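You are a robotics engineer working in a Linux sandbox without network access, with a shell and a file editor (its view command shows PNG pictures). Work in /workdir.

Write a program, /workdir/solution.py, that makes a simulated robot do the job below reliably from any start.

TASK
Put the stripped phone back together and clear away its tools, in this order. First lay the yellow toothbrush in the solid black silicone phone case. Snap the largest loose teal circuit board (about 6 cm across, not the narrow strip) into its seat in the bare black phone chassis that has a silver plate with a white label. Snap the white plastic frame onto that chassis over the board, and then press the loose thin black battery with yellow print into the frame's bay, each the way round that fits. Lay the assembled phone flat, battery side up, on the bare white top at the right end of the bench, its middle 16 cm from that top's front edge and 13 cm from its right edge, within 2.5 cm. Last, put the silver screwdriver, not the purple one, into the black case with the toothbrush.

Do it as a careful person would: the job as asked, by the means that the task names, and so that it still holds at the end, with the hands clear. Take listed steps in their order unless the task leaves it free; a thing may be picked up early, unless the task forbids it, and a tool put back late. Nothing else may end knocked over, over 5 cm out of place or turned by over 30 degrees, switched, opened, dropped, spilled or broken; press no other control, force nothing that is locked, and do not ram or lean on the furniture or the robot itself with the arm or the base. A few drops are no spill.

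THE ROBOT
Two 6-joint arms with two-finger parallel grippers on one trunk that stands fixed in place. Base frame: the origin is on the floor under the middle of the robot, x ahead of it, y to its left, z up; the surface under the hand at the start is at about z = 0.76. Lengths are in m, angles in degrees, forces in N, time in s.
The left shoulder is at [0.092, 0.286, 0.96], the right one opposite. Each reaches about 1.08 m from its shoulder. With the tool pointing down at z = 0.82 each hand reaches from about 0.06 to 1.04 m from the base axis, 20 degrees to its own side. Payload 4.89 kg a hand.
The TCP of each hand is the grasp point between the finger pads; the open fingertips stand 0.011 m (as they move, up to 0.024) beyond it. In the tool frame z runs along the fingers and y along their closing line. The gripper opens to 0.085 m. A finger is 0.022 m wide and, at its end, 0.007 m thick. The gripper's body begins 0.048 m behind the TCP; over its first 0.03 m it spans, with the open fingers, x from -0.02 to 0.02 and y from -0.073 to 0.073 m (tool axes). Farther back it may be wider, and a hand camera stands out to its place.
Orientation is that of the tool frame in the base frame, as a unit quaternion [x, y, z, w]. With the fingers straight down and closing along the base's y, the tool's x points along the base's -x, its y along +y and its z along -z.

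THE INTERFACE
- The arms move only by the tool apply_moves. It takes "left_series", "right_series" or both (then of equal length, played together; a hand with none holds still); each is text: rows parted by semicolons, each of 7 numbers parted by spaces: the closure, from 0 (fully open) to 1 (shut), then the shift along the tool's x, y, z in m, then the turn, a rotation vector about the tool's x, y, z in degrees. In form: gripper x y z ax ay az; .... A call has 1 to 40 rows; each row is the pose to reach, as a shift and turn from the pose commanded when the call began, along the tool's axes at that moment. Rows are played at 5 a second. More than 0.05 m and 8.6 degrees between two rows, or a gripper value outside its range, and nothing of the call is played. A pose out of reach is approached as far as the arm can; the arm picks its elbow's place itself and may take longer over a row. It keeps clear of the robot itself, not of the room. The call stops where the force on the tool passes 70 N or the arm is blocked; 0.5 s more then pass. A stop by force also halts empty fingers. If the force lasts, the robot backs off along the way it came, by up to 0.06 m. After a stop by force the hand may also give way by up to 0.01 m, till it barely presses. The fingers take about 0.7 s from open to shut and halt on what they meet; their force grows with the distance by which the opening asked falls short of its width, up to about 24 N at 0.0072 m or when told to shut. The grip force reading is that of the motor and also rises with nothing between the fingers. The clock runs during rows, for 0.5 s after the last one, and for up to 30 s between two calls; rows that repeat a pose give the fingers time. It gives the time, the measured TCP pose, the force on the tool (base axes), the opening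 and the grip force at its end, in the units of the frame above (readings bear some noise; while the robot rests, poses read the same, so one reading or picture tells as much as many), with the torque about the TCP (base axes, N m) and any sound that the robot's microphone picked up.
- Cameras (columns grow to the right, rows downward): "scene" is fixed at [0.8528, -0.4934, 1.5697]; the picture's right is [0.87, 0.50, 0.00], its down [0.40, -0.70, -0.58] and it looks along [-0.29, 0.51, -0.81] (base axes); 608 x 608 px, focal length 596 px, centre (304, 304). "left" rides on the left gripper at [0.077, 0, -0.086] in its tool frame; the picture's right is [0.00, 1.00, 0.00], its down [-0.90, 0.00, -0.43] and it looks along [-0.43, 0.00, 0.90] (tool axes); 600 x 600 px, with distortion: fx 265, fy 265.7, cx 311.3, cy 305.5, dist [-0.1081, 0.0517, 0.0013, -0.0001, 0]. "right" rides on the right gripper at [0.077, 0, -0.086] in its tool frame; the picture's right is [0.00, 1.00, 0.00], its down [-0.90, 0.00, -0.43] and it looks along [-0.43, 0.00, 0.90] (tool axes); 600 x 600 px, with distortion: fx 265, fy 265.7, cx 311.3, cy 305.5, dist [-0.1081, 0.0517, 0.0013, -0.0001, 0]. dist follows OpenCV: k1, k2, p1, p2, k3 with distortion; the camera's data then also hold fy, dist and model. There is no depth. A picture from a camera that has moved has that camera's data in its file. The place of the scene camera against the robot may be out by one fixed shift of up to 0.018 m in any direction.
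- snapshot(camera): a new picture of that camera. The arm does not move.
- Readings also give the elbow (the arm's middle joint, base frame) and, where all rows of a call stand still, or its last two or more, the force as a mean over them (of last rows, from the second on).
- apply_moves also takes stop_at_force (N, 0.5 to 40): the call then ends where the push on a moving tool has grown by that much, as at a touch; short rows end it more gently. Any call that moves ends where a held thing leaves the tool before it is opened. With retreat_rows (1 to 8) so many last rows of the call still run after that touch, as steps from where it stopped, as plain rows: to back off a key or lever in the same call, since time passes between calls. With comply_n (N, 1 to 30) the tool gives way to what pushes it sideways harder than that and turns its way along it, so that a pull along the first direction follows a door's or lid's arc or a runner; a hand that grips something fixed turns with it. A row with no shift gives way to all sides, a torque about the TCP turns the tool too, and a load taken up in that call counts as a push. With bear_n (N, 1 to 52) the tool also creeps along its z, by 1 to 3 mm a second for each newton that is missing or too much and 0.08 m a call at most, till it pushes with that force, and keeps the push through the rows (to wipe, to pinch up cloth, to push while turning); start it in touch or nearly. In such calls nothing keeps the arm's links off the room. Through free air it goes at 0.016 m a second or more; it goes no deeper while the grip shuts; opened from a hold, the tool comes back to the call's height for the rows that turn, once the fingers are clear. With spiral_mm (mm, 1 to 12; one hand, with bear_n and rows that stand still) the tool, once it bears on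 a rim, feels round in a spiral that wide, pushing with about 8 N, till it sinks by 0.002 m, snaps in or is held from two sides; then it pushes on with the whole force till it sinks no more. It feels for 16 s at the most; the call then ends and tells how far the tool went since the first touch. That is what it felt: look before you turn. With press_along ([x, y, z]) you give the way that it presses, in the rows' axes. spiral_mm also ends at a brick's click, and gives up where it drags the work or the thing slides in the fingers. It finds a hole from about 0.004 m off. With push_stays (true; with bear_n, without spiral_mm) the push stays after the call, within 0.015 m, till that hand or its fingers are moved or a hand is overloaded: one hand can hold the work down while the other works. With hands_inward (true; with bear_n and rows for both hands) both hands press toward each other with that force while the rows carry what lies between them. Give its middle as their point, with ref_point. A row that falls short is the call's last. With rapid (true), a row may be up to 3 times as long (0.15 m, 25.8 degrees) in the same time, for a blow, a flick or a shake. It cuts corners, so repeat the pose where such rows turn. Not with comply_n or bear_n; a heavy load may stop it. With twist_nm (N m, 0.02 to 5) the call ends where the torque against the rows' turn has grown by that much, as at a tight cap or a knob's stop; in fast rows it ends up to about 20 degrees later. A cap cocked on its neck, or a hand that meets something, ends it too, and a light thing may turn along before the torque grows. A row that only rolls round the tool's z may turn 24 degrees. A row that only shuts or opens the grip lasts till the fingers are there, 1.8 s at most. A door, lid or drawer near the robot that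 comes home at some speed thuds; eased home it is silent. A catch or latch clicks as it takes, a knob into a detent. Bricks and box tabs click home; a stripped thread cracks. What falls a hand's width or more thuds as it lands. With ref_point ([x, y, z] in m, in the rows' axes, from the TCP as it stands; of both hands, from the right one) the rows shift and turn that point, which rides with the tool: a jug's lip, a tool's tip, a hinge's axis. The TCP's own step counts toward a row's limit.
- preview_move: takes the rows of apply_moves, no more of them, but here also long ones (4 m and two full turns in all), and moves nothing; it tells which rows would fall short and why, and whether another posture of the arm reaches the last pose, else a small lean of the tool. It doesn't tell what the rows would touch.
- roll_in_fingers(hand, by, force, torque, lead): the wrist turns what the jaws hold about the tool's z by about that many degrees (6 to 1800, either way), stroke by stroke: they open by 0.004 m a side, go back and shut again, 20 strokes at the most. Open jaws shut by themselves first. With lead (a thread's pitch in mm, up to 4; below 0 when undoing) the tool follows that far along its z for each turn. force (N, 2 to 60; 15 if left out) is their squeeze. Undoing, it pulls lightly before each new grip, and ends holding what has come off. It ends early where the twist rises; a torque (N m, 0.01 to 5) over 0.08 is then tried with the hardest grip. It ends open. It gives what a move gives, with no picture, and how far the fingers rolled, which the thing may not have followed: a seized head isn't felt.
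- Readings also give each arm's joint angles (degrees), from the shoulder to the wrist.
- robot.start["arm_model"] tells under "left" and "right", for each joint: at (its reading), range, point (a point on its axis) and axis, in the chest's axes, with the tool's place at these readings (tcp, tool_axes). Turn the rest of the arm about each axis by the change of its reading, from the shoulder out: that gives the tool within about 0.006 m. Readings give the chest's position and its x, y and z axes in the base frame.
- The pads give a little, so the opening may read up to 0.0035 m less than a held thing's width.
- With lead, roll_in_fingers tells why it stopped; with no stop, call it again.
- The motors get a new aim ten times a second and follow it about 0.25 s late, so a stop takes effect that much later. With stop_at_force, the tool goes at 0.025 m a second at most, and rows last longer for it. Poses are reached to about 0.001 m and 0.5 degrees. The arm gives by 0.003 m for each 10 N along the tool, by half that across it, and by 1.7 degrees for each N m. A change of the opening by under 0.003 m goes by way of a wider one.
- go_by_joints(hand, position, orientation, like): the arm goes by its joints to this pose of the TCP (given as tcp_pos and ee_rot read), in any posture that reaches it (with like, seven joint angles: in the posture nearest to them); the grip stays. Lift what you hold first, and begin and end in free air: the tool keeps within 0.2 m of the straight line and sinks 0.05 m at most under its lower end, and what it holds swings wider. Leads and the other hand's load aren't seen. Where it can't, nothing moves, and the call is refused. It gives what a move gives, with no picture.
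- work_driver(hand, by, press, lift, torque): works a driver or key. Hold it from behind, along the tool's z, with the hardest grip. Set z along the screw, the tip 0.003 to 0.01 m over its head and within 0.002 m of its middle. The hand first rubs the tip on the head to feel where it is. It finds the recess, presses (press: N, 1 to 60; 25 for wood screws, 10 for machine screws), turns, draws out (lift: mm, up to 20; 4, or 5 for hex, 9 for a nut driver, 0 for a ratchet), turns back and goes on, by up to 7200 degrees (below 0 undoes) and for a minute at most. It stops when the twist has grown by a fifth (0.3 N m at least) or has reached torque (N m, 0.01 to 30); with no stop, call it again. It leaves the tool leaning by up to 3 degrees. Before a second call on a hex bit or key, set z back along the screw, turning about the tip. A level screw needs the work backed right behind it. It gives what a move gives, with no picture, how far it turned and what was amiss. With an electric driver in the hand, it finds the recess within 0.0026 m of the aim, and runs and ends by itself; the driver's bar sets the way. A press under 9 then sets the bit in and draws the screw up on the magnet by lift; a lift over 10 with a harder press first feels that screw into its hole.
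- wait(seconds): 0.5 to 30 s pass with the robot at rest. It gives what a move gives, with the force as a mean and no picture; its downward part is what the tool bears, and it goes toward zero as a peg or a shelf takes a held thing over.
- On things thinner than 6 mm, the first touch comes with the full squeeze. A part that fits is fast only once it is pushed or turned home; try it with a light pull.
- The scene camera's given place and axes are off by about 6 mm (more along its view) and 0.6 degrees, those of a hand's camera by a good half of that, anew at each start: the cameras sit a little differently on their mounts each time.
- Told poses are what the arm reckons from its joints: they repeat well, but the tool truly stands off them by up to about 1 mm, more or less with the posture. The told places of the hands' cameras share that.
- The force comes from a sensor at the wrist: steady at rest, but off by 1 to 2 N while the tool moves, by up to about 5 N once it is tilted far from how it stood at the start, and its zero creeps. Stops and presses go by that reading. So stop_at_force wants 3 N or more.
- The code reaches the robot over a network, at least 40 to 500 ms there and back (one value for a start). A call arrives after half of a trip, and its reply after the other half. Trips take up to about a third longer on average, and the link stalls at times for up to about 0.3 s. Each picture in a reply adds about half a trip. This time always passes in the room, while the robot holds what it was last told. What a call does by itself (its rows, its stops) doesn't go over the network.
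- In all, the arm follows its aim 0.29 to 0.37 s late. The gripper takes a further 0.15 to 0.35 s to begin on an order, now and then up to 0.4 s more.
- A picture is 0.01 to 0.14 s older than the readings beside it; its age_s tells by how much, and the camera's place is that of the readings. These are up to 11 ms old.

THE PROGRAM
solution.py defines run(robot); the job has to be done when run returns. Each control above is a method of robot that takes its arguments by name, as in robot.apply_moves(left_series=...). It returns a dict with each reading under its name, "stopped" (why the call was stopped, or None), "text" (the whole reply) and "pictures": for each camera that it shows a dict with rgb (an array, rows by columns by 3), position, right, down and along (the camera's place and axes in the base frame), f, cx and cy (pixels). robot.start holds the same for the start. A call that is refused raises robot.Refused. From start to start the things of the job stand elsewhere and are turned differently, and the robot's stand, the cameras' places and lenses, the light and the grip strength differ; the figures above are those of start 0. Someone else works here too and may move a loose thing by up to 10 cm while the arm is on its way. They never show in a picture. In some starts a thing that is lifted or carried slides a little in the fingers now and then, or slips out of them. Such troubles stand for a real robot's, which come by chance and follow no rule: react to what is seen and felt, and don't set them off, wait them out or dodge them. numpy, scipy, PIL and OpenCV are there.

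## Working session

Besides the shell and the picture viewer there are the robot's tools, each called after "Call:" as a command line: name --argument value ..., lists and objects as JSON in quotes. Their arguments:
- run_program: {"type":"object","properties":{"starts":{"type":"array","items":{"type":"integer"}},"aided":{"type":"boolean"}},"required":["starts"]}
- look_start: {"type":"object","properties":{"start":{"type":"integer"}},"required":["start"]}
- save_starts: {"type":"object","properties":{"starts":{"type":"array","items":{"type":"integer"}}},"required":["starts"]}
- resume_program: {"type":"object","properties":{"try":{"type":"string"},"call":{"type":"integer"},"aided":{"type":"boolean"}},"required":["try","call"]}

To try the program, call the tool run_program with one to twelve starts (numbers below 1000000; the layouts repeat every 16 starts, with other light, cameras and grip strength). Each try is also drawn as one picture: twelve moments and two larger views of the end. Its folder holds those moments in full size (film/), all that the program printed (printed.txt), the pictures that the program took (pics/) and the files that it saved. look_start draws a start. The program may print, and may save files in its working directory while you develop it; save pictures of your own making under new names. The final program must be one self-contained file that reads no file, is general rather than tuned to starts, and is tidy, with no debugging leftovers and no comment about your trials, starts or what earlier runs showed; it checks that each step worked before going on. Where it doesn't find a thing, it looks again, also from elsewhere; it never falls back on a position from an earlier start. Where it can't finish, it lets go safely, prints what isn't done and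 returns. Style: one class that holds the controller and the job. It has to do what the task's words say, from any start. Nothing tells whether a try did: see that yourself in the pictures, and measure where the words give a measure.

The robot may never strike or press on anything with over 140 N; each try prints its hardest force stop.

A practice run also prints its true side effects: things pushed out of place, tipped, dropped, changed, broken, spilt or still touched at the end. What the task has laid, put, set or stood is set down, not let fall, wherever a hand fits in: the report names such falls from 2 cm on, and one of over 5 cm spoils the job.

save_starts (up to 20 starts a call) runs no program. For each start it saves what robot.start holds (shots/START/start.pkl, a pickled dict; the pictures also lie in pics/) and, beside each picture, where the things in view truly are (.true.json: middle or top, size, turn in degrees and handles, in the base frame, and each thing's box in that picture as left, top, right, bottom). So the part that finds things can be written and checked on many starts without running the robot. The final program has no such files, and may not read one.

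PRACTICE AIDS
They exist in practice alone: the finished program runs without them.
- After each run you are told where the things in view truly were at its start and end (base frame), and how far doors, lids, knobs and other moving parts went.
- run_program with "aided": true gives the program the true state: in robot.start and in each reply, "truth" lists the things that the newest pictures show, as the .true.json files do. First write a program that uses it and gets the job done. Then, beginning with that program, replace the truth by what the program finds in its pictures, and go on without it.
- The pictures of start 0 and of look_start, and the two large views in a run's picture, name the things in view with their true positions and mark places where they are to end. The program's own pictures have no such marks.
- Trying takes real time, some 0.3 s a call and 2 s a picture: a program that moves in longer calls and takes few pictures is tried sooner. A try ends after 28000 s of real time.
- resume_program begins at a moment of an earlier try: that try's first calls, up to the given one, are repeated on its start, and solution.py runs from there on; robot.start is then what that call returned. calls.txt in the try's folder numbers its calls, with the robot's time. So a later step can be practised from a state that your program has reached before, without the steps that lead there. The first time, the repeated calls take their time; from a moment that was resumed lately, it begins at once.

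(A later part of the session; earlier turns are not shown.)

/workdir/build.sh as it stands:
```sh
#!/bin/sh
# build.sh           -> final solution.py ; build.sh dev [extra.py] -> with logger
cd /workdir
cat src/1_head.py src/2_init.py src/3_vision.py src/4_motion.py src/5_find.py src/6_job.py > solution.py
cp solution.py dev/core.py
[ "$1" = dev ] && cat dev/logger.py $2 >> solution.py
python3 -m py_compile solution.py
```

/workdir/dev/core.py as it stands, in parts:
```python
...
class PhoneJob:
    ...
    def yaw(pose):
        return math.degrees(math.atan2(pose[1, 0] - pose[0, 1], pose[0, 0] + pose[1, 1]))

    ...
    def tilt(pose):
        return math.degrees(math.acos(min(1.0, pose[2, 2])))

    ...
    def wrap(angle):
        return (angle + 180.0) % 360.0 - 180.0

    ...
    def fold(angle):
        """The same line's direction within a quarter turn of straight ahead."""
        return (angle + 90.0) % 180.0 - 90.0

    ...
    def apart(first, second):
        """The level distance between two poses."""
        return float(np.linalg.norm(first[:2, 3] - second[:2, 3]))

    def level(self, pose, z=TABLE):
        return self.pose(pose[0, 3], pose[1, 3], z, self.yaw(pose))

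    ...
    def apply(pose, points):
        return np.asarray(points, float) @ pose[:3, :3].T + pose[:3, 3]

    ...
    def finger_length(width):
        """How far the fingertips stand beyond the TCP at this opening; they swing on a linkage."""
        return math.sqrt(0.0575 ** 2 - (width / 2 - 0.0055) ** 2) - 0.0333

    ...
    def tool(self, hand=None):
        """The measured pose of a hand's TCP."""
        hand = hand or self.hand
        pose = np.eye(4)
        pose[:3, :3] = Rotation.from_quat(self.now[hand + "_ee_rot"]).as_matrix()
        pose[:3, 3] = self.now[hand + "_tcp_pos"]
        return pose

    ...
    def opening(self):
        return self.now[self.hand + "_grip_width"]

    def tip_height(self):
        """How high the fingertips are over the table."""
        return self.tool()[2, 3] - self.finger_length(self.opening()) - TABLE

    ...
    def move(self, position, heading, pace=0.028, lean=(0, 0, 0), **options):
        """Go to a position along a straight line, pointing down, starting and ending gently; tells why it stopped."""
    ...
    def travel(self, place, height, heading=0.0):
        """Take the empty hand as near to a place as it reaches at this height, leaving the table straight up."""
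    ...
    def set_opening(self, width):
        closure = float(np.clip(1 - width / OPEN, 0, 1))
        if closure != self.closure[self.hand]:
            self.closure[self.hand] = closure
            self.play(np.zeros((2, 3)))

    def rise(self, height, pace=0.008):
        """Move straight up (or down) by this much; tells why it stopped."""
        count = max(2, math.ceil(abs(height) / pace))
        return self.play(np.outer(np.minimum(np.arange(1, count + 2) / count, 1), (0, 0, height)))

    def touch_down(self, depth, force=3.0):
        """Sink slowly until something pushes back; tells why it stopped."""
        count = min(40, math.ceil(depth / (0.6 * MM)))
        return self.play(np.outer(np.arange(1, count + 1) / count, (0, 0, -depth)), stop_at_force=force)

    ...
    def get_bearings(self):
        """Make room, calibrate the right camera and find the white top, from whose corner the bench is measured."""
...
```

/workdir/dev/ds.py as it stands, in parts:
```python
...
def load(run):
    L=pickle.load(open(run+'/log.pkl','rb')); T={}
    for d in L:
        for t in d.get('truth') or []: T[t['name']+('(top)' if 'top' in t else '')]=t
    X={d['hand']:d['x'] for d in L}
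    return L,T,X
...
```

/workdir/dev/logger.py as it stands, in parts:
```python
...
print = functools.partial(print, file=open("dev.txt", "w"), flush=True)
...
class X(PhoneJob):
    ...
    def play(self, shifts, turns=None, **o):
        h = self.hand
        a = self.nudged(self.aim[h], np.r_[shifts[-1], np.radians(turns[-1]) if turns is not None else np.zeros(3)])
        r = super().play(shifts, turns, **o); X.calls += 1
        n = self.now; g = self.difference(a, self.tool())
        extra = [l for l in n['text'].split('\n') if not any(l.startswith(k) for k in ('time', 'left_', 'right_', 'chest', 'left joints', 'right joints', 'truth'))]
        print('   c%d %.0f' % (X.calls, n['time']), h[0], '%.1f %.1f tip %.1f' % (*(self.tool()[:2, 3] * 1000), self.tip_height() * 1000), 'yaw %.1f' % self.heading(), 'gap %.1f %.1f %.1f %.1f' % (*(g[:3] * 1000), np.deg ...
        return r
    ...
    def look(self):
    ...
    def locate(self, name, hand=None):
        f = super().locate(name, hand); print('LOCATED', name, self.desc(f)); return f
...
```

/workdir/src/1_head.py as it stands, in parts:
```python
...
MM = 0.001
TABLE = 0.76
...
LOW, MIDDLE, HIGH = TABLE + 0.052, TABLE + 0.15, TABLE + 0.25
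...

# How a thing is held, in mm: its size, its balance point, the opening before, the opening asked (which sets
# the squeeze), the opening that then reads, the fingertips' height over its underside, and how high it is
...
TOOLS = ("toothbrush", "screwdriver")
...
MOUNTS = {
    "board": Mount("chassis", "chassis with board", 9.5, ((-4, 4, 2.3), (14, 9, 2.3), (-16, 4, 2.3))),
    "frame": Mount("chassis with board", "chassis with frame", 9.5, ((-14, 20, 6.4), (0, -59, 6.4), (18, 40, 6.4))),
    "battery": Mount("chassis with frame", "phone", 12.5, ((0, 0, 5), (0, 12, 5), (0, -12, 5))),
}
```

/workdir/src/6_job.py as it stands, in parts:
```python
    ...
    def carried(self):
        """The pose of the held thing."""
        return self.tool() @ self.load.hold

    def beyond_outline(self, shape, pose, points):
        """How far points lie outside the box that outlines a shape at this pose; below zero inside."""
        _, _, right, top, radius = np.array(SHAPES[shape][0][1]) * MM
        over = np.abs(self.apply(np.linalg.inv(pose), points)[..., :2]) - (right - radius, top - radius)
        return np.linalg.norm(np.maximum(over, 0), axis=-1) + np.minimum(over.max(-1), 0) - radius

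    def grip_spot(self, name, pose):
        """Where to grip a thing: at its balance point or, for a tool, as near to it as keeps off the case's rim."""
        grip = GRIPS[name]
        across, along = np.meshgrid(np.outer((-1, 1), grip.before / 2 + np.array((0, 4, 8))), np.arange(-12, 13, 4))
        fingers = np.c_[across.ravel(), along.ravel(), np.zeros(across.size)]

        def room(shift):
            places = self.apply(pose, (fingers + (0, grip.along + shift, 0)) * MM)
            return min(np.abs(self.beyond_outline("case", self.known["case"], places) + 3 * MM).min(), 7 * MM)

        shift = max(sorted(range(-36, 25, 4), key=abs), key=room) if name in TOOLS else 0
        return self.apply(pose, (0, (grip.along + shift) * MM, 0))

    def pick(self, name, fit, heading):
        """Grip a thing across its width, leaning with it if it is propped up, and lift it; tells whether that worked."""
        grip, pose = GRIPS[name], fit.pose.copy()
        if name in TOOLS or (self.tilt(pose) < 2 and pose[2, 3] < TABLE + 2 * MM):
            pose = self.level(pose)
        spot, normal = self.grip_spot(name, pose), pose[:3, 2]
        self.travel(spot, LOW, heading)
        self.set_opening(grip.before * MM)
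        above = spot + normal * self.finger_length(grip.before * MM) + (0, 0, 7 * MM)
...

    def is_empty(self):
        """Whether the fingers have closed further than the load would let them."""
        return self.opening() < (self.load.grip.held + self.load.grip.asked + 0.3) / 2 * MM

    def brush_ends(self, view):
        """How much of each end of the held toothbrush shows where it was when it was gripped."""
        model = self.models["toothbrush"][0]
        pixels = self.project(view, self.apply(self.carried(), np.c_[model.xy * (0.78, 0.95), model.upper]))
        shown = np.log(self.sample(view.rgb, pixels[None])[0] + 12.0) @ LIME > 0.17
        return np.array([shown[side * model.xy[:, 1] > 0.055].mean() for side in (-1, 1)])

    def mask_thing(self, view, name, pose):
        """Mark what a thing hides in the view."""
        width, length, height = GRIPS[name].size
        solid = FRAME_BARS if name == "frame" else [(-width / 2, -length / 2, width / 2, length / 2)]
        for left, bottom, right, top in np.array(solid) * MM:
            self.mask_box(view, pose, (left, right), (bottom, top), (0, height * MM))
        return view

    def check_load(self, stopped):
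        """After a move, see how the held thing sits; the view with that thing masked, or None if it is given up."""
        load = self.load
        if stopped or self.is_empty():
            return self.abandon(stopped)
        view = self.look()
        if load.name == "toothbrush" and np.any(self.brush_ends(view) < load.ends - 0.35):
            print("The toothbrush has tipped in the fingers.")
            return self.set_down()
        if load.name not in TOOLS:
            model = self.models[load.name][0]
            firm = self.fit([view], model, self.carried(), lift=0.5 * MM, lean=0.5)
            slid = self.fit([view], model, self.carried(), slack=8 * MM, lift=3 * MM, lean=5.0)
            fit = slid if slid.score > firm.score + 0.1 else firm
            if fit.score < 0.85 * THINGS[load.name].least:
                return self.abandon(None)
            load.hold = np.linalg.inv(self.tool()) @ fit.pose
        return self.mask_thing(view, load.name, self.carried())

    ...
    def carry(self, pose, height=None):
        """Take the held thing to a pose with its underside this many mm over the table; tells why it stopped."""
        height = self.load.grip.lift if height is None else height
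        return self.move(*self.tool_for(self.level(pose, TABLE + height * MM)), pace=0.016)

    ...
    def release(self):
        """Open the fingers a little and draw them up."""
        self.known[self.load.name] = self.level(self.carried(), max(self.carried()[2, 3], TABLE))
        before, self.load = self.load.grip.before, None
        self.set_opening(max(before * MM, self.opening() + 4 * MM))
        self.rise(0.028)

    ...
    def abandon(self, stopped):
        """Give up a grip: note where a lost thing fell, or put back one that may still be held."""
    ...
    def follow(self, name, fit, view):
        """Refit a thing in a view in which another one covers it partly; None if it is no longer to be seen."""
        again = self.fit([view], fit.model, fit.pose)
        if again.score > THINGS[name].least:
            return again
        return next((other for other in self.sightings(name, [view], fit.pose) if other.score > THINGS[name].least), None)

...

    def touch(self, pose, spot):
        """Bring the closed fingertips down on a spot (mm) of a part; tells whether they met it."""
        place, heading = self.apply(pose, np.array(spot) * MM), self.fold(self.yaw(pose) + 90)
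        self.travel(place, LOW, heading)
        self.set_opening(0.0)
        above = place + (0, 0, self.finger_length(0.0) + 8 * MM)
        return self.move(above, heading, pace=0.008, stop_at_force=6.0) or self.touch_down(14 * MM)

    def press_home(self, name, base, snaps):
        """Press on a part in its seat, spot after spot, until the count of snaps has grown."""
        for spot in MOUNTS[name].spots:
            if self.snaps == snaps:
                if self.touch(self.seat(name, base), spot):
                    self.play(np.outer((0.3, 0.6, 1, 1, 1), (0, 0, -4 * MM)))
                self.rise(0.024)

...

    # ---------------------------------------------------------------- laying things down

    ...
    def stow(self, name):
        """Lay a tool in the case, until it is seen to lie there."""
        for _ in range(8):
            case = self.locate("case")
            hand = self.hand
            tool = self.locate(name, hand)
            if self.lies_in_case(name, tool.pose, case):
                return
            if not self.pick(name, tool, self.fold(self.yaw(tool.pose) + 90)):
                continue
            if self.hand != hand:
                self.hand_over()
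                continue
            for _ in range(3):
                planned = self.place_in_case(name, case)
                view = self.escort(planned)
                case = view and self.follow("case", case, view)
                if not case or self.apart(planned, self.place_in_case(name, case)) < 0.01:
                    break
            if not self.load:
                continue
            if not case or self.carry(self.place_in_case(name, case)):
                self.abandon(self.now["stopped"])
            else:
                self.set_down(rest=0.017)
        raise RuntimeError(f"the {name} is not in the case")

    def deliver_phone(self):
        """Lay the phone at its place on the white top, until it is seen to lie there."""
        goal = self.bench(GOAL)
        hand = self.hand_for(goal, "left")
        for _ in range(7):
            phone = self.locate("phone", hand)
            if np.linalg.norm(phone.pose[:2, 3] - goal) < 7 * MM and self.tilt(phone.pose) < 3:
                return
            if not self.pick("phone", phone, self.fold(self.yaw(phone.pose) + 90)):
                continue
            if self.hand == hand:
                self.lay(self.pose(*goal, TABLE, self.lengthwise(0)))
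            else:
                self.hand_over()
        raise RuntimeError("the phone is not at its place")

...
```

View /workdir/dev/a.png

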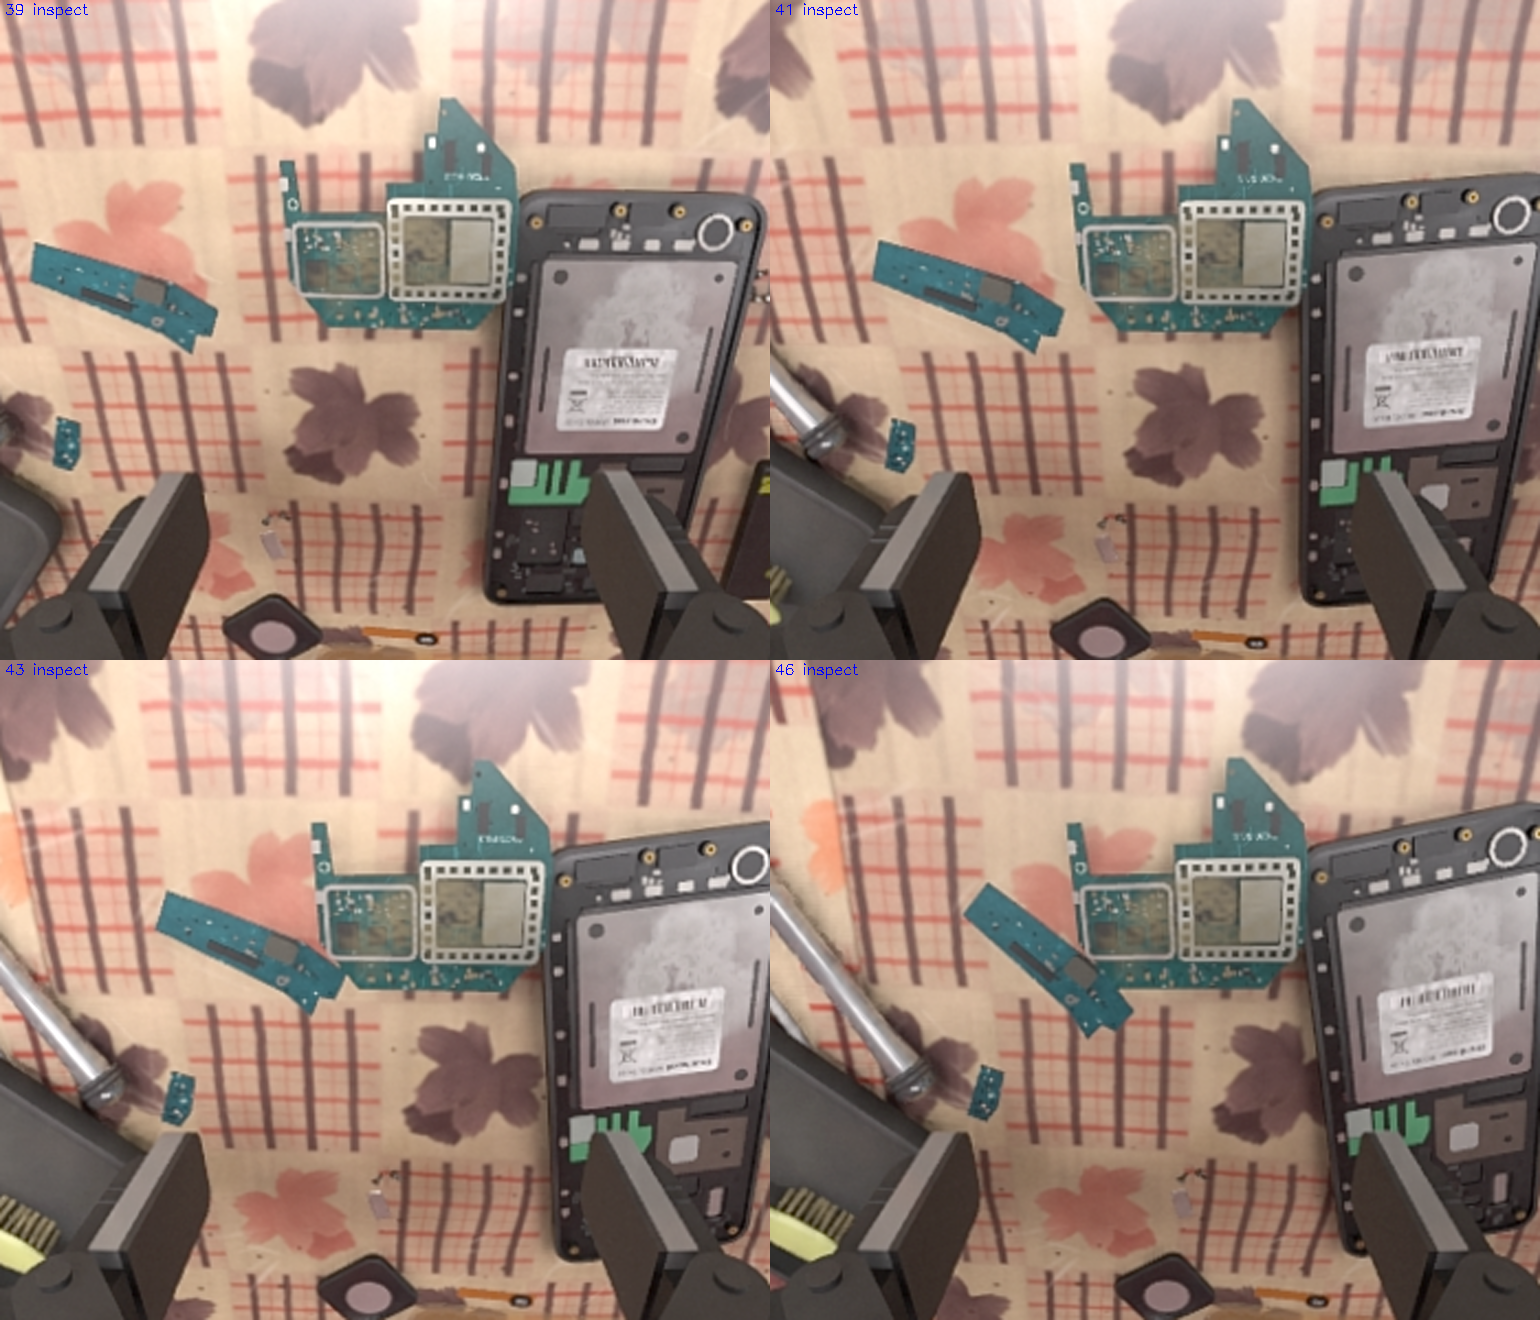

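```bash
cd /workdir; cp -r src dev/src_014; python3 - <<'E'
import re
p='src/1_head.py'
s=open(p).read()
a=s.index("# How a thing is held"); b=s.index("TOOLS = ")
s=s[:a]+'''# How a thing is held, in mm: its size, the spot between the fingers, the hand's heading against the thing's
# (degrees), the opening before, the opening asked (which sets the squeeze), the opening that then reads, the
# fingertips' height over its underside, and how high it is carried: low, but so that an end still clears the
# bench if it tips in the fingers.
Grip = namedtuple("Grip", "size spot turn before asked held clearance lift")
GRIPS = {
    "toothbrush": Grip((15, 180, 15), (0, 13), 90, 28, 0, 10.3, 1.0, 45),
    "screwdriver": Grip((11, 122, 11), (0, 5), 90, 20, 0, 8.4, 1.0, 45),
    "board": Grip((58, 57, 3), (0, 4), 90, 62, 55, 56.7, 0.0, 20),
    "frame": Grip((70, 138, 8), (0, 0), 90, 78, 64, 69.1, 3.0, 32),
    "battery": Grip((50, 56, 5), (0, 0), 90, 56, 45, 49.1, 3.0, 22),
    "phone": Grip((70, 138, 10), (0, -3), 90, 82, 60, 69.0, 4.0, 40),
}

# Grips by the ends, for a part whose sides the fingers cannot get at.
END_GRIPS = {
    "board": GRIPS["board"]._replace(spot=(-4, -0.5), turn=0, before=61, asked=52.5, held=54.3),
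    "battery": GRIPS["battery"]._replace(turn=0, before=62, asked=51, held=55.0),
}

'''+s[b:]
open(p,'w').write(s)

p='src/6_job.py'
s=open(p).read()
a=s.index("    def grip_spot"); b=s.index("    def is_empty")
s=s[:a]+'''    def choose_grip(self, name, pose, misses):
        """By the ends if the part lies with one side propped up, else by the sides; after two misses the other way."""
        across, along = np.abs(pose[2, :2])
        by_ends = across > max(along, 0.035)
        return END_GRIPS.get(name, GRIPS[name]) if (by_ends + misses // 2) % 2 else GRIPS[name]

    def grip_heading(self, grip, start, end):
        """Of the two headings for a grip, the one that turns the wrist least on the way between two poses."""
        swing = self.wrap(self.yaw(end) - self.yaw(start))
        headings = [self.wrap(self.yaw(start) + grip.turn + turn) for turn in (0, 180)]
        return min(headings, key=lambda heading: max(abs(heading), abs(self.wrap(heading + swing))))

    def rim_shift(self, grip, pose):
        """How far along a tool (mm) the grip must move from its balance point for the fingers to miss the case's rim."""
        across, along = np.meshgrid(np.outer((-1, 1), grip.before / 2 + np.array((0, 4, 8))), np.arange(-12, 13, 4))
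        fingers = np.c_[across.ravel(), along.ravel(), np.zeros(across.size)] + (*grip.spot, 0)

        def room(shift):
            places = self.apply(pose, (fingers + (0, shift, 0)) * MM)
            return min(np.abs(self.beyond_outline("case", self.known["case"], places) + 3 * MM).min(), 7 * MM)

        return max(sorted(range(-36, 25, 4), key=abs), key=room)

    def pick(self, name, pose, grip, end=None):
        """Grip a thing, leaning with it if it is propped up, and lift it; tells whether that worked."""
        flat = name in TOOLS or (self.tilt(pose) < 2 and pose[2, 3] < TABLE + 2 * MM)
        pose = self.level(pose) if flat else pose.copy()
        shift = self.rim_shift(grip, pose) if name in TOOLS else 0
        spot, normal = self.apply(pose, np.add((*grip.spot, 0), (0, shift, 0)) * MM), pose[:3, 2]
        heading = self.grip_heading(grip, pose, pose if end is None else end)
        self.travel(spot, LOW, heading)
        self.set_opening(grip.before * MM)
        above = spot + normal * self.finger_length(grip.before * MM) + (0, 0, 7 * MM)
        stopped = self.move(above, heading, pace=0.008, lean=np.cross((0, 0, 1), normal), stop_at_force=6.0)
        if not (stopped or self.touch_down(spot[2] - TABLE + 12 * MM)):
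            return False
        short = self.tip_height() - (spot[2] - TABLE)
        if short > (grip.size[2] + 1) * MM:
            return False
        clearance = grip.clearance * MM - (short + MM if abs(short) > MM else 0)
        if clearance > 0.5 * MM:
            self.rise(clearance)
        self.set_opening(grip.asked * MM)
        if name in TOOLS:
            pose[2, 3] += max(short, 0)
        if pose[2, 3] < TABLE + MM or name not in self.homes:
            self.homes[name] = pose
        self.load = SimpleNamespace(name=name, grip=grip, hold=np.linalg.inv(self.tool()) @ pose, ends=None)
        if abs(self.opening() - grip.held * MM) > 4 * MM:
            self.release()
            return False
        if name == "toothbrush":
            self.load.ends = self.brush_ends(self.look())
        lift = max(grip.lift * MM + TABLE - pose[2, 3], 0.015)
        return self.check_load(self.rise(lift, pace=0.005)) is not None

'''+s[b:]
a=s.index("    def touch(self"); b=s.index("    # ---------------------------------------------------------------- laying")
s=s[:a]+'''    def press_home(self, name, base):
        """Press with the closed fingertips on a part in its seat, spot after spot, until it snaps."""
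        snaps, heading = self.snaps, self.fold(self.yaw(base.pose) + 90)
        for spot in MOUNTS[name].spots:
            place = self.apply(self.seat(name, base), np.array(spot) * MM)
            self.travel(place, LOW, heading)
            self.set_opening(0.0)
            above = place + (0, 0, self.finger_length(0.0) + 8 * MM)
            if self.move(above, heading, pace=0.008, stop_at_force=6.0) or self.touch_down(14 * MM):
                self.play(np.outer((0.3, 0.6, 1, 1, 1), (0, 0, -4 * MM)))
            self.rise(0.024)
            if self.snaps > snaps:
                return

    def snap_in(self, name):
        """Put a part in its seat and press it home, until it has snapped and is seen to sit there."""
        mount, snaps, base, misses, pressed = MOUNTS[name], self.snaps, None, 0, False
        for _ in range(12):
            base = base or self.locate(mount.base, "left")
            part = self.locate(name, "left")
            if self.beyond_outline("tray", base.pose, part.pose[:3, 3]) < 0.04:
                base = self.follow(mount.base, base, self.mask_thing(part.view, name, part.pose)) or base
                self.known[mount.base] = base.pose
            if not pressed and self.apart(part.pose, self.seat(name, base)) < 2.5 * MM:
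                self.press_home(name, base)
                pressed = True
            elif self.pick(name, part.pose, self.choose_grip(name, part.pose, misses), base.pose):
                base, misses = self.line_up(name, base), 0
                pressed = self.load is not None
                if pressed:
                    self.touch_down((mount.hover + 4) * MM)
                    self.release()
                    if self.snaps == snaps:
                        self.press_home(name, base)
            else:
                misses += 1
            if self.snaps > snaps:
                self.known[mount.result] = self.known[mount.base]
                self.locate(mount.result, "left")
                return
        raise RuntimeError(f"the {name} did not snap in")

'''+s[b:]
s=s.replace("self.pick(name, tool, self.fold(self.yaw(tool.pose) + 90))","self.pick(name, tool.pose, GRIPS[name])")
s=s.replace('self.pick("phone", phone, self.fold(self.yaw(phone.pose) + 90))','self.pick("phone", phone.pose, GRIPS["phone"])')
open(p,'w').write(s)

p='dev/logger.py'
s=open(p).read()
a=s.index("    def pick("); b=s.index("    def check_load")
s=s[:a]+'''    def pick(self, name, pose, grip, end=None):
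        print('TRY', name, 'ends' if grip.turn == 0 else 'sides')
        r = super().pick(name, pose, grip, end); print('PICK', name, r); return r
'''+s[b:]
open(p,'w').write(s)
E
cat > dev/x_drop.py <<'E'


class Dropped(Exception): pass
TRUE = {'board': 'main circuit board', 'frame': 'white phone frame', 'battery': 'phone battery'}
def main(job):
    t = [th for th in job.robot.start['truth'] if th['name'] == 'toothbrush']
    rng = np.random.default_rng(int(abs(job.robot.start['pictures']['scene']['position'][0]) * 1e6) + int(job.robot.start['pictures']['left']['rgb'].sum()) % 1000 + SEED)
    job.get_bearings()
    real = job.line_up
    todo = {}
    def line_up(name, base):
        if not todo[name]:
            return real(name, base)
        d = todo[name].pop(0)
        seat = job.seat(name, base); home = job.homes0[name]
        u = (home - seat)[:2, 3]; u /= np.linalg.norm(u)
        a = math.radians(rng.normal(0, 15)); u = np.array([u[0] * math.cos(a) - u[1] * math.sin(a), u[0] * math.sin(a) + u[1] * math.cos(a)])
        pose = job.pose(*(seat[:2, 3] + u * d * MM), TABLE, job.yaw(seat) + rng.normal(0, 2))
        if job.check_load(job.carry(pose)) is None:
            return base
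        rel = np.linalg.inv(seat) @ job.carried()
        print('DROP', name, np.round(rel[:2, 3] * 1000, 1), '%.1f' % job.yaw(rel))
        job.set_opening(job.opening() + 0.012)
        job.abandon("left the tool")
        raise Dropped
    job.line_up = line_up
    job.homes0 = {}
    for name, far, n in PLAN:
        job.homes0[name] = job.locate(name, 'left').pose
        todo[name] = sorted(rng.uniform(8, far, n), reverse=True) + [rng.uniform(1, 7)] if n else []
        while True:
            try:
                job.snap_in(name); print('Done:', name); break
            except Dropped:
                pass
            except RuntimeError as e:
                print('Stopped', e); return
SEED = 1
PLAN = (('board', 115, 5), ('frame', 90, 2), ('battery', 80, 3))
E
./build.sh dev dev/x_drop.py
```

```text
(no output)
```

Call:
run_program --starts '[0,1,3,5,6,8]' --aided true

```text
start 0: the program ran to its end; ended at 625 s after 261 calls; force stops 0; side effects: none; picture: runs/015_start0/film.png
truly, at the start (base frame, m): toothbrush middle [0.577, 0.11, 0.768], turned 57.0 degrees; black silicone case top [0.757, -0.036, 0.764], turned 140.0 degrees; phone chassis middle [0.763, 0.16, 0.763], turned -91.0 degrees; white side top top [0.66, -0.185, 0.76], turned -90.0 degrees; silver screwdriver middle [0.697, 0.006, 0.765], turned -63.0 degrees; spray button middle [0.809, -0.197, 0.963], slid to -0.0 (shut 0.0, open 0.005); white spray head middle [0.809, -0.197, 0.857], turned -90.0 degrees; small charging plug middle [0.677, -0.034, 0.763], turned 123.0 degrees; clear spray bottle middle [0.809, -0.197, 0.85], turned -90.0 degrees; large phone battery middle [0.682, 0.471, 0.783], turned -94.0 degrees; opened smartphone middle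 [0.693, 0.468, 0.782], turned -94.0 degrees; white tablet middle [0.69, 0.475, 0.773], turned -95.0 degrees; black silicone case middle [0.757, -0.036, 0.768], turned 140.0 degrees; black tablet middle [0.703, 0.465, 0.764], turned -93.0 degrees; white phone frame middle [0.6, 0.29, 0.764], turned -90.0 degrees; silver screwdriver swivel cap middle [0.747, 0.037, 0.766], turned to -0.0 degrees (shut 0.0, open 360.0)
truly, at the end (base frame, m): toothbrush middle [0.577, 0.11, 0.768], turned 57.0 degrees; black silicone case top [0.757, -0.036, 0.764], turned 140.0 degrees; phone chassis middle [0.766, 0.15, 0.763], turned -92.0 degrees; white side top top [0.66, -0.185, 0.76], turned -90.0 degrees; silver screwdriver middle [0.697, 0.006, 0.765], turned -63.0 degrees; main circuit board middle [0.802, 0.149, 0.765], turned -90.0 degrees; home key flex middle [0.837, 0.148, 0.76], turned to -1.0 degrees (shut 0.0, open 80.0); home key flex middle [0.838, 0.163, 0.761], turned -90.0 degrees; side power key middle [0.775, 0.14, 0.771], slid to -0.0 (shut 0.0, open 0.0); metal shield clip middle [0.793, 0.113, 0.761], turned -76.0 degrees; camera lens cover middle [0.835, 0.103, 0.762], turned -56.0 degrees; black flex cable middle [0.891, 0.156, 0.785], turned to -1.8 degrees (shut 0.0, open 80.0); touch glass middle [0.883, 0.173, 0.762], turned -11.0 degrees; white phone frame middle [0.747, 0.176, 0.768], turned -92.0 degrees; black flex cable middle [0.909, 0.146, 0.785], turned to -0.3 degrees (shut 0.0, open 80.0); yellowed clear case middle [0.885, 0.203, 0.765], turned -7.0 degrees
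truly, parts that move: spray button slides from 0 (shut) to 5 (open) mm: -0 at the start, -0 to -0 on the way, -0 at the end; silver screwdriver swivel cap turns from 0 (shut) to 360 (open) degrees: -0 at the start, -0 to -0 on the way, -0 at the end; phone star key slides from 0 (shut) to 1 (open) mm: -0 at the start, -0 to -0 on the way, -0 at the end; phone seven key slides from 0 (shut) to 1 (open) mm: -0 at the start, -0 to -0 on the way, -0 at the end; phone four key slides from 0 (shut) to 1 (open) mm: -0 at the start, -0 to -0 on the way, -0 at the end; phone one key slides from 0 (shut) to 1 (open) mm: -0 at the start, -0 to -0 on the way, -0 at the end; side power key slides from 0 (shut) to 0 (open) mm: -0 at the start, -0 to -0 on the way, -0 at the end; phone zero key slides from 0 (shut) to 1 (open) mm: -0 at the start, -0 to -0 on the way, -0 at the end
The board was lost.
The board was lost.
The board was lost.
The board was lost.
The board was lost.
The board was lost.
The board was lost.
The board was lost.
The frame was lost.
The frame was lost.
Stopped the chassis with board was not found

start 1: the program ran to its end; ended at 622 s after 292 calls; force stops 0; side effects: none; picture: runs/015_start1/film.png
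truly, at the start (base frame, m): toothbrush middle [0.466, 0.069, 0.768], turned 30.0 degrees; black silicone case top [0.757, -0.086, 0.764], turned 140.0 degrees; phone chassis middle [0.75, 0.165, 0.763], turned -91.0 degrees; white side top top [0.66, -0.235, 0.76], turned -90.0 degrees; silver screwdriver middle [0.697, -0.044, 0.765], turned -63.0 degrees; spray button middle [0.809, -0.247, 0.963], slid to -0.0 (shut 0.0, open 0.005); large phone battery middle [0.682, 0.421, 0.783], turned -94.0 degrees; white spray head middle [0.809, -0.247, 0.857], turned -90.0 degrees; opened smartphone middle [0.693, 0.418, 0.782], turned -94.0 degrees; white tablet middle [0.69, 0.425, 0.773], turned -95.0 degrees; black tablet middle [0.703, 0.415, 0.764], turned -93.0 degrees; clear spray bottle middle [0.809, -0.247, 0.85], turned -90.0 degrees; small charging plug middle [0.677, -0.084, 0.763], turned 123.0 degrees; white phone frame middle [0.6, 0.24, 0.764], turned -90.0 degrees; phone battery middle [0.79, 0.24, 0.762], turned -90.0 degrees; black silicone case middle [0.757, -0.086, 0.768], turned 140.0 degrees
truly, at the end (base frame, m): toothbrush middle [0.466, 0.069, 0.768], turned 30.0 degrees; black silicone case top [0.757, -0.086, 0.764], turned 140.0 degrees; phone chassis middle [0.75, 0.158, 0.763], turned -91.0 degrees; white side top top [0.66, -0.235, 0.76], turned -90.0 degrees; silver screwdriver middle [0.697, -0.044, 0.765], turned -63.0 degrees; white phone frame middle [0.73, 0.175, 0.769], turned -88.0 degrees; main circuit board middle [0.786, 0.158, 0.765], turned -91.0 degrees; phone battery middle [0.79, 0.24, 0.762], turned -90.0 degrees; home key flex middle [0.836, 0.113, 0.761], turned -97.0 degrees; home key flex middle [0.834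, 0.099, 0.76], turned to 0.0 degrees (shut 0.0, open 80.0); metal shield clip middle [0.793, 0.064, 0.761], turned -75.0 degrees; charging port board middle [0.711, 0.038, 0.761], turned -111.0 degrees; camera lens cover middle [0.832, 0.059, 0.762], turned -54.0 degrees; black flex cable middle [0.894, 0.107, 0.785], turned to -1.8 degrees (shut 0.0, open 80.0); yellowed clear case middle [0.885, 0.153, 0.765], turned -8.0 degrees; touch glass middle [0.882, 0.123, 0.762], turned -11.0 degrees
truly, parts that move: spray button slides from 0 (shut) to 5 (open) mm: -0 at the start, -0 to -0 on the way, -0 at the end; silver screwdriver swivel cap turns from 0 (shut) to 360 (open) degrees: -0 at the start, -0 to -0 on the way, -0 at the end; phone star key slides from 0 (shut) to 1 (open) mm: -0 at the start, -0 to -0 on the way, -0 at the end; phone seven key slides from 0 (shut) to 1 (open) mm: -0 at the start, -0 to -0 on the way, -0 at the end; phone four key slides from 0 (shut) to 1 (open) mm: -0 at the start, -0 to -0 on the way, -0 at the end; phone one key slides from 0 (shut) to 1 (open) mm: -0 at the start, -0 to -0 on the way, -0 at the end; home key flex turns from 0 (shut) to 80 (open) degrees: 0 at the start, 0 to 0 on the way, 0 at the end; side power key slides from 0 (shut) to 0 (open) mm: -0 at the start, -0 to -0 on the way, -0 at the end
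The board was lost.
The board was lost.
The board was lost.
The board was lost.
The board was lost.
The board was lost.
The board was lost.
The board was lost.
The board was lost.
The board was lost.
The board was lost.
The frame was lost.
Stopped the chassis with board was not found

start 3: the program ran to its end; ended at 694 s after 339 calls; force stops 0; side effects: none; picture: runs/015_start3/film.png
truly, at the start (base frame, m): toothbrush middle [0.636, 0.092, 0.768], turned -144.0 degrees; black silicone case top [0.857, -0.086, 0.764], turned 140.0 degrees; phone chassis middle [0.848, 0.137, 0.763], turned -91.0 degrees; white side top top [0.76, -0.235, 0.76], turned -90.0 degrees; silver screwdriver middle [0.797, -0.044, 0.765], turned -63.0 degrees; white phone frame middle [0.7, 0.24, 0.764], turned -90.0 degrees; large phone battery middle [0.782, 0.421, 0.783], turned -94.0 degrees; opened smartphone middle [0.793, 0.418, 0.782], turned -94.0 degrees; white tablet middle [0.79, 0.425, 0.773], turned -95.0 degrees; black tablet middle [0.803, 0.415, 0.764], turned -93.0 degrees; main circuit board middle [0.741, 0.081, 0.761], turned -91.0 degrees; phone battery middle [0.89, 0.24, 0.762], turned -90.0 degrees; small charging plug middle [0.777, -0.084, 0.763], turned 123.0 degrees; spray button middle [0.909, -0.247, 0.963], slid to -0.0 (shut 0.0, open 0.005); white spray head middle [0.909, -0.247, 0.857], turned -90.0 degrees; charging port board middle [0.809, 0.033, 0.761], turned -112.0 degrees
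truly, at the end (base frame, m): toothbrush middle [0.636, 0.092, 0.768], turned -144.0 degrees; black silicone case top [0.857, -0.086, 0.764], turned 140.0 degrees; phone chassis middle [0.855, 0.128, 0.763], turned -91.0 degrees; white side top top [0.76, -0.235, 0.76], turned -90.0 degrees; silver screwdriver middle [0.797, -0.044, 0.765], turned -63.0 degrees; white phone frame middle [0.826, 0.145, 0.768], turned -88.0 degrees; main circuit board middle [0.891, 0.127, 0.765], turned -91.0 degrees; metal shield clip middle [0.893, 0.064, 0.761], turned -75.0 degrees; home key flex middle [0.936, 0.113, 0.761], turned -97.0 degrees; home key flex middle [0.934, 0.099, 0.76], turned to 0.0 degrees (shut 0.0, open 80.0); camera lens cover middle [0.932, 0.059, 0.762], turned -54.0 degrees; charging port board middle [0.809, 0.033, 0.761], turned -112.0 degrees; black flex cable middle [0.994, 0.107, 0.785], turned to -1.8 degrees (shut 0.0, open 80.0); phone battery middle [0.89, 0.24, 0.762], turned -90.0 degrees; small antenna board middle [0.855, 0.005, 0.761], turned -20.0 degrees; touch glass middle [0.982, 0.123, 0.762], turned -11.0 degrees
truly, parts that move: spray button slides from 0 (shut) to 5 (open) mm: -0 at the start, -0 to -0 on the way, -0 at the end; silver screwdriver swivel cap turns from 0 (shut) to 360 (open) degrees: -0 at the start, -0 to -0 on the way, -0 at the end; phone star key slides from 0 (shut) to 1 (open) mm: -0 at the start, -0 to -0 on the way, -0 at the end; phone seven key slides from 0 (shut) to 1 (open) mm: -0 at the start, -0 to -0 on the way, -0 at the end; phone four key slides from 0 (shut) to 1 (open) mm: -0 at the start, -0 to -0 on the way, -0 at the end; phone one key slides from 0 (shut) to 1 (open) mm: -0 at the start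, -0 to -0 on the way, -0 at the end; side power key slides from 0 (shut) to 0 (open) mm: -0 at the start, -0 to -0 on the way, -0 at the end; purple screwdriver swivel cap turns from 0 (shut) to 360 (open) degrees: 0.1 at the start, 0.1 to 0.1 on the way, 0.1 at the end
The board was lost.
The board was lost.
The board was lost.
The board was lost.
The board was lost.
The board was lost.
The board was lost.
The board was lost.
The board was lost.
The board was lost.
The board was lost.
The board was lost.
The board was lost.
The board was lost.
The board was lost.
The frame was lost.
The frame was lost.
Stopped the chassis with board was not found

start 5: the program ran to its end; ended at 593 s after 290 calls; force stops 0; side effects: none; picture: runs/015_start5/film.png
truly, at the start (base frame, m): toothbrush middle [0.579, -0.024, 0.768], turned 19.0 degrees; black silicone case top [0.807, -0.086, 0.764], turned 140.0 degrees; phone chassis middle [0.793, 0.119, 0.763], turned -91.0 degrees; white side top top [0.71, -0.235, 0.76], turned -90.0 degrees; silver screwdriver middle [0.747, -0.044, 0.765], turned -63.0 degrees; large phone battery middle [0.732, 0.421, 0.783], turned -94.0 degrees; opened smartphone middle [0.743, 0.418, 0.782], turned -94.0 degrees; white tablet middle [0.74, 0.425, 0.773], turned -95.0 degrees; black tablet middle [0.753, 0.415, 0.764], turned -93.0 degrees; white phone frame middle [0.65, 0.24, 0.764], turned -90.0 degrees; phone battery middle [0.84, 0.24, 0.762], turned -90.0 degrees; spray button middle [0.859, -0.247, 0.963], slid to -0.0 (shut 0.0, open 0.005); small charging plug middle [0.727, -0.084, 0.763], turned 123.0 degrees; white spray head middle [0.859, -0.247, 0.857], turned -90.0 degrees; steel screw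 tray middle [0.625, 0.67, 0.766], turned -86.0 degrees; purple wire middle [0.874, 0.606, 0.762]
truly, at the end (base frame, m): toothbrush middle [0.579, -0.024, 0.768], turned 19.0 degrees; black silicone case top [0.807, -0.086, 0.764], turned 140.0 degrees; phone chassis middle [0.792, 0.106, 0.763], turned -90.0 degrees; white side top top [0.71, -0.235, 0.76], turned -90.0 degrees; silver screwdriver middle [0.747, -0.044, 0.765], turned -63.0 degrees; silver screwdriver swivel cap middle [0.797, -0.013, 0.766], turned to -0.0 degrees (shut 0.0, open 360.0); small antenna board middle [0.805, 0.005, 0.761], turned -20.0 degrees; charging port board middle [0.759, 0.033, 0.761], turned -112.0 degrees; black silicone case middle [0.807, -0.086, 0.768], turned 140.0 degrees; small charging plug middle [0.727, -0.084, 0.763], turned 123.0 degrees; metal shield clip middle [0.843, 0.064, 0.761], turned -75.0 degrees; white phone frame middle [0.788, 0.112, 0.769], turned -89.0 degrees; camera lens cover middle [0.882, 0.059, 0.762], turned -54.0 degrees; main circuit board middle [0.828, 0.106, 0.765], turned -90.0 degrees; white charging cable middle [0.931, 0.029, 0.766]; home key flex middle [0.884, 0.099, 0.76], turned to 0.0 degrees (shut 0.0, open 80.0)
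truly, parts that move: spray button slides from 0 (shut) to 5 (open) mm: -0 at the start, -0 to -0 on the way, -0 at the end; silver screwdriver swivel cap turns from 0 (shut) to 360 (open) degrees: -0 at the start, -0 to -0 on the way, -0 at the end; phone star key slides from 0 (shut) to 1 (open) mm: -0 at the start, -0 to -0 on the way, -0 at the end; phone seven key slides from 0 (shut) to 1 (open) mm: -0 at the start, -0 to -0 on the way, -0 at the end; phone four key slides from 0 (shut) to 1 (open) mm: -0 at the start, -0 to -0 on the way, -0 at the end; phone one key slides from 0 (shut) to 1 (open) mm: -0 at the start, -0 to -0 on the way, -0 at the end; home key flex turns from 0 (shut) to 80 (open) degrees: 0 at the start, 0 to 0 on the way, 0 at the end; side power key slides from 0 (shut) to 0 (open) mm: -0 at the start, -0 to -0 on the way, -0 at the end
The board was lost.
The board was lost.
The board was lost.
The board was lost.
The board was lost.
The board was lost.
The board was lost.
The board was lost.
The board was lost.
The board was lost.
The board was lost.
The board was lost.
The board was lost.
The frame was lost.
The frame was lost.
The frame was lost.
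Stopped the chassis with board was not found

start 6: the program ran to its end; ended at 544 s after 295 calls; force stops 0; side effects: none; picture: runs/015_start6/film.png
truly, at the start (base frame, m): toothbrush middle [0.656, 0.022, 0.768], turned -91.0 degrees; black silicone case top [0.857, -0.036, 0.764], turned 140.0 degrees; phone chassis middle [0.79, 0.203, 0.763], turned -91.0 degrees; white side top top [0.76, -0.185, 0.76], turned -90.0 degrees; silver screwdriver middle [0.797, 0.006, 0.765], turned -63.0 degrees; spray button middle [0.909, -0.197, 0.963], slid to -0.0 (shut 0.0, open 0.005); white phone frame middle [0.7, 0.29, 0.764], turned -90.0 degrees; white spray head middle [0.909, -0.197, 0.857], turned -90.0 degrees; large phone battery middle [0.782, 0.471, 0.783], turned -94.0 degrees; opened smartphone middle [0.793, 0.468, 0.782], turned -94.0 degrees; white tablet middle [0.79, 0.475, 0.773], turned -95.0 degrees; black tablet middle [0.803, 0.465, 0.764], turned -93.0 degrees; clear spray bottle middle [0.909, -0.197, 0.85], turned -90.0 degrees; small charging plug middle [0.777, -0.034, 0.763], turned 123.0 degrees; main circuit board middle [0.741, 0.131, 0.761], turned -91.0 degrees; phone battery middle [0.89, 0.29, 0.762], turned -90.0 degrees
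truly, at the end (base frame, m): toothbrush middle [0.656, 0.022, 0.768], turned -91.0 degrees; black silicone case top [0.857, -0.036, 0.764], turned 140.0 degrees; phone chassis middle [0.793, 0.193, 0.763], turned -90.0 degrees; white side top top [0.76, -0.185, 0.76], turned -90.0 degrees; silver screwdriver middle [0.797, 0.006, 0.765], turned -63.0 degrees; silver screwdriver swivel cap middle [0.847, 0.037, 0.766], turned to -0.0 degrees (shut 0.0, open 360.0); small antenna board middle [0.855, 0.055, 0.761], turned -20.0 degrees; charging port board middle [0.809, 0.083, 0.761], turned -112.0 degrees; black silicone case middle [0.857, -0.036, 0.768], turned 140.0 degrees; small charging plug middle [0.777, -0.034, 0.763], turned 123.0 degrees; metal shield clip middle [0.893, 0.114, 0.761], turned -75.0 degrees; side power key middle [0.818, 0.163, 0.77], slid to -0.0 (shut 0.0, open 0.0); camera lens cover middle [0.932, 0.109, 0.762], turned -54.0 degrees; white phone frame middle [0.789, 0.199, 0.77], turned -92.0 degrees; main circuit board middle [0.829, 0.192, 0.765], turned -90.0 degrees; home key flex middle [0.934, 0.149, 0.76], turned to 0.0 degrees (shut 0.0, open 80.0)
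truly, parts that move: spray button slides from 0 (shut) to 5 (open) mm: -0 at the start, -0 to -0 on the way, -0 at the end; silver screwdriver swivel cap turns from 0 (shut) to 360 (open) degrees: -0 at the start, -0 to -0 on the way, -0 at the end; home key flex turns from 0 (shut) to 80 (open) degrees: 0 at the start, 0 to 0 on the way, 0 at the end; phone star key slides from 0 (shut) to 1 (open) mm: -0 at the start, -0 to -0 on the way, -0 at the end; phone seven key slides from 0 (shut) to 1 (open) mm: -0 at the start, -0 to -0 on the way, -0 at the end; home key flex turns from 0 (shut) to 80 (open) degrees: 0 at the start, 0 to 0 on the way, 0 at the end; side power key slides from 0 (shut) to 0 (open) mm: -0 at the start, -0 to -0 on the way, -0 at the end; phone four key slides from 0 (shut) to 1 (open) mm: -0 at the start, -0 to -0 on the way, -0 at the end
The board was lost.
The board was lost.
The board was lost.
The board was lost.
The board was lost.
The board was lost.
The board was lost.
The board was lost.
The board was lost.
The board was lost.
The frame was lost.
The frame was lost.
The frame was lost.
Stopped the chassis with board was not found

start 8: the program ran to its end; ended at 746 s after 344 calls; force stops 0; side effects: none; picture: runs/015_start8/film.png
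truly, at the start (base frame, m): toothbrush middle [0.593, 0.029, 0.768], turned -133.0 degrees; black silicone case top [0.857, -0.086, 0.764], turned 140.0 degrees; phone chassis middle [0.863, 0.11, 0.763], turned -91.0 degrees; white side top top [0.76, -0.235, 0.76], turned -90.0 degrees; silver screwdriver middle [0.797, -0.044, 0.765], turned -63.0 degrees; spray button middle [0.909, -0.247, 0.963], slid to -0.0 (shut 0.0, open 0.005); white spray head middle [0.909, -0.247, 0.857], turned -90.0 degrees; clear spray bottle middle [0.909, -0.247, 0.85], turned -90.0 degrees; white phone frame middle [0.7, 0.24, 0.764], turned -90.0 degrees; large phone battery middle [0.782, 0.421, 0.783], turned -94.0 degrees; opened smartphone middle [0.793, 0.418, 0.782], turned -94.0 degrees; white tablet middle [0.79, 0.425, 0.773], turned -95.0 degrees; small charging plug middle [0.777, -0.084, 0.763], turned 123.0 degrees; black tablet middle [0.803, 0.415, 0.764], turned -93.0 degrees; black silicone case middle [0.857, -0.086, 0.768], turned 140.0 degrees; phone star key middle [0.946, -0.176, 0.772], slid to -0.0 (shut 0.0, open 0.001)
truly, at the end (base frame, m): toothbrush middle [0.593, 0.029, 0.768], turned -133.0 degrees; black silicone case top [0.857, -0.086, 0.764], turned 141.0 degrees; phone chassis middle [0.866, 0.101, 0.763], turned -90.0 degrees; white side top top [0.76, -0.235, 0.76], turned -90.0 degrees; silver screwdriver middle [0.797, -0.044, 0.765], turned -63.0 degrees; silver screwdriver swivel cap middle [0.847, -0.013, 0.766], turned to -0.0 degrees (shut 0.0, open 360.0); small antenna board middle [0.855, 0.005, 0.761], turned -20.0 degrees; charging port board middle [0.809, 0.033, 0.761], turned -112.0 degrees; black silicone case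 middle [0.857, -0.086, 0.768], turned 141.0 degrees; small charging plug middle [0.777, -0.084, 0.763], turned 123.0 degrees; metal shield clip middle [0.893, 0.061, 0.761], turned -82.0 degrees; white phone frame middle [0.842, 0.11, 0.769], turned -91.0 degrees; camera lens cover middle [0.937, 0.05, 0.762], turned -57.0 degrees; main circuit board middle [0.902, 0.101, 0.765], turned -91.0 degrees; white charging cable middle [0.982, 0.029, 0.766]; home key flex middle [0.939, 0.097, 0.76], turned to 0.0 degrees (shut 0.0, open 80.0)
truly, parts that move: spray button slides from 0 (shut) to 5 (open) mm: -0 at the start, -0 to -0 on the way, -0 at the end; phone star key slides from 0 (shut) to 1 (open) mm: -0 at the start, -0 to -0 on the way, -0 at the end; phone zero key slides from 0 (shut) to 1 (open) mm: -0 at the start, -0 to -0 on the way, -0 at the end; phone seven key slides from 0 (shut) to 1 (open) mm: -0 at the start, -0 to -0 on the way, -0 at the end; phone one key slides from 0 (shut) to 1 (open) mm: -0 at the start, -0 to -0 on the way, -0 at the end; silver screwdriver swivel cap turns from 0 (shut) to 360 (open) degrees: -0 at the start, -0 to -0 on the way, -0 at the end; phone call key slides from 0 (shut) to 1 (open) mm: -0 at the start, -0 to -0 on the way, -0 at the end; side power key slides from 0 (shut) to 0 (open) mm: -0 at the start, -0 to -0 on the way, -0 at the end
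The board was lost.
The board was lost.
The board was lost.
The board was lost.
The board was lost.
The board was lost.
The board was lost.
The board was lost.
The board was lost.
The board was lost.
The board was lost.
The board was lost.
The board was lost.
The board was lost.
The board was lost.
The board was lost.
The board was lost.
The board was lost.
The board was lost.
The board was lost.
The frame was lost.
The frame was lost.
Stopped the chassis with board was not found
```

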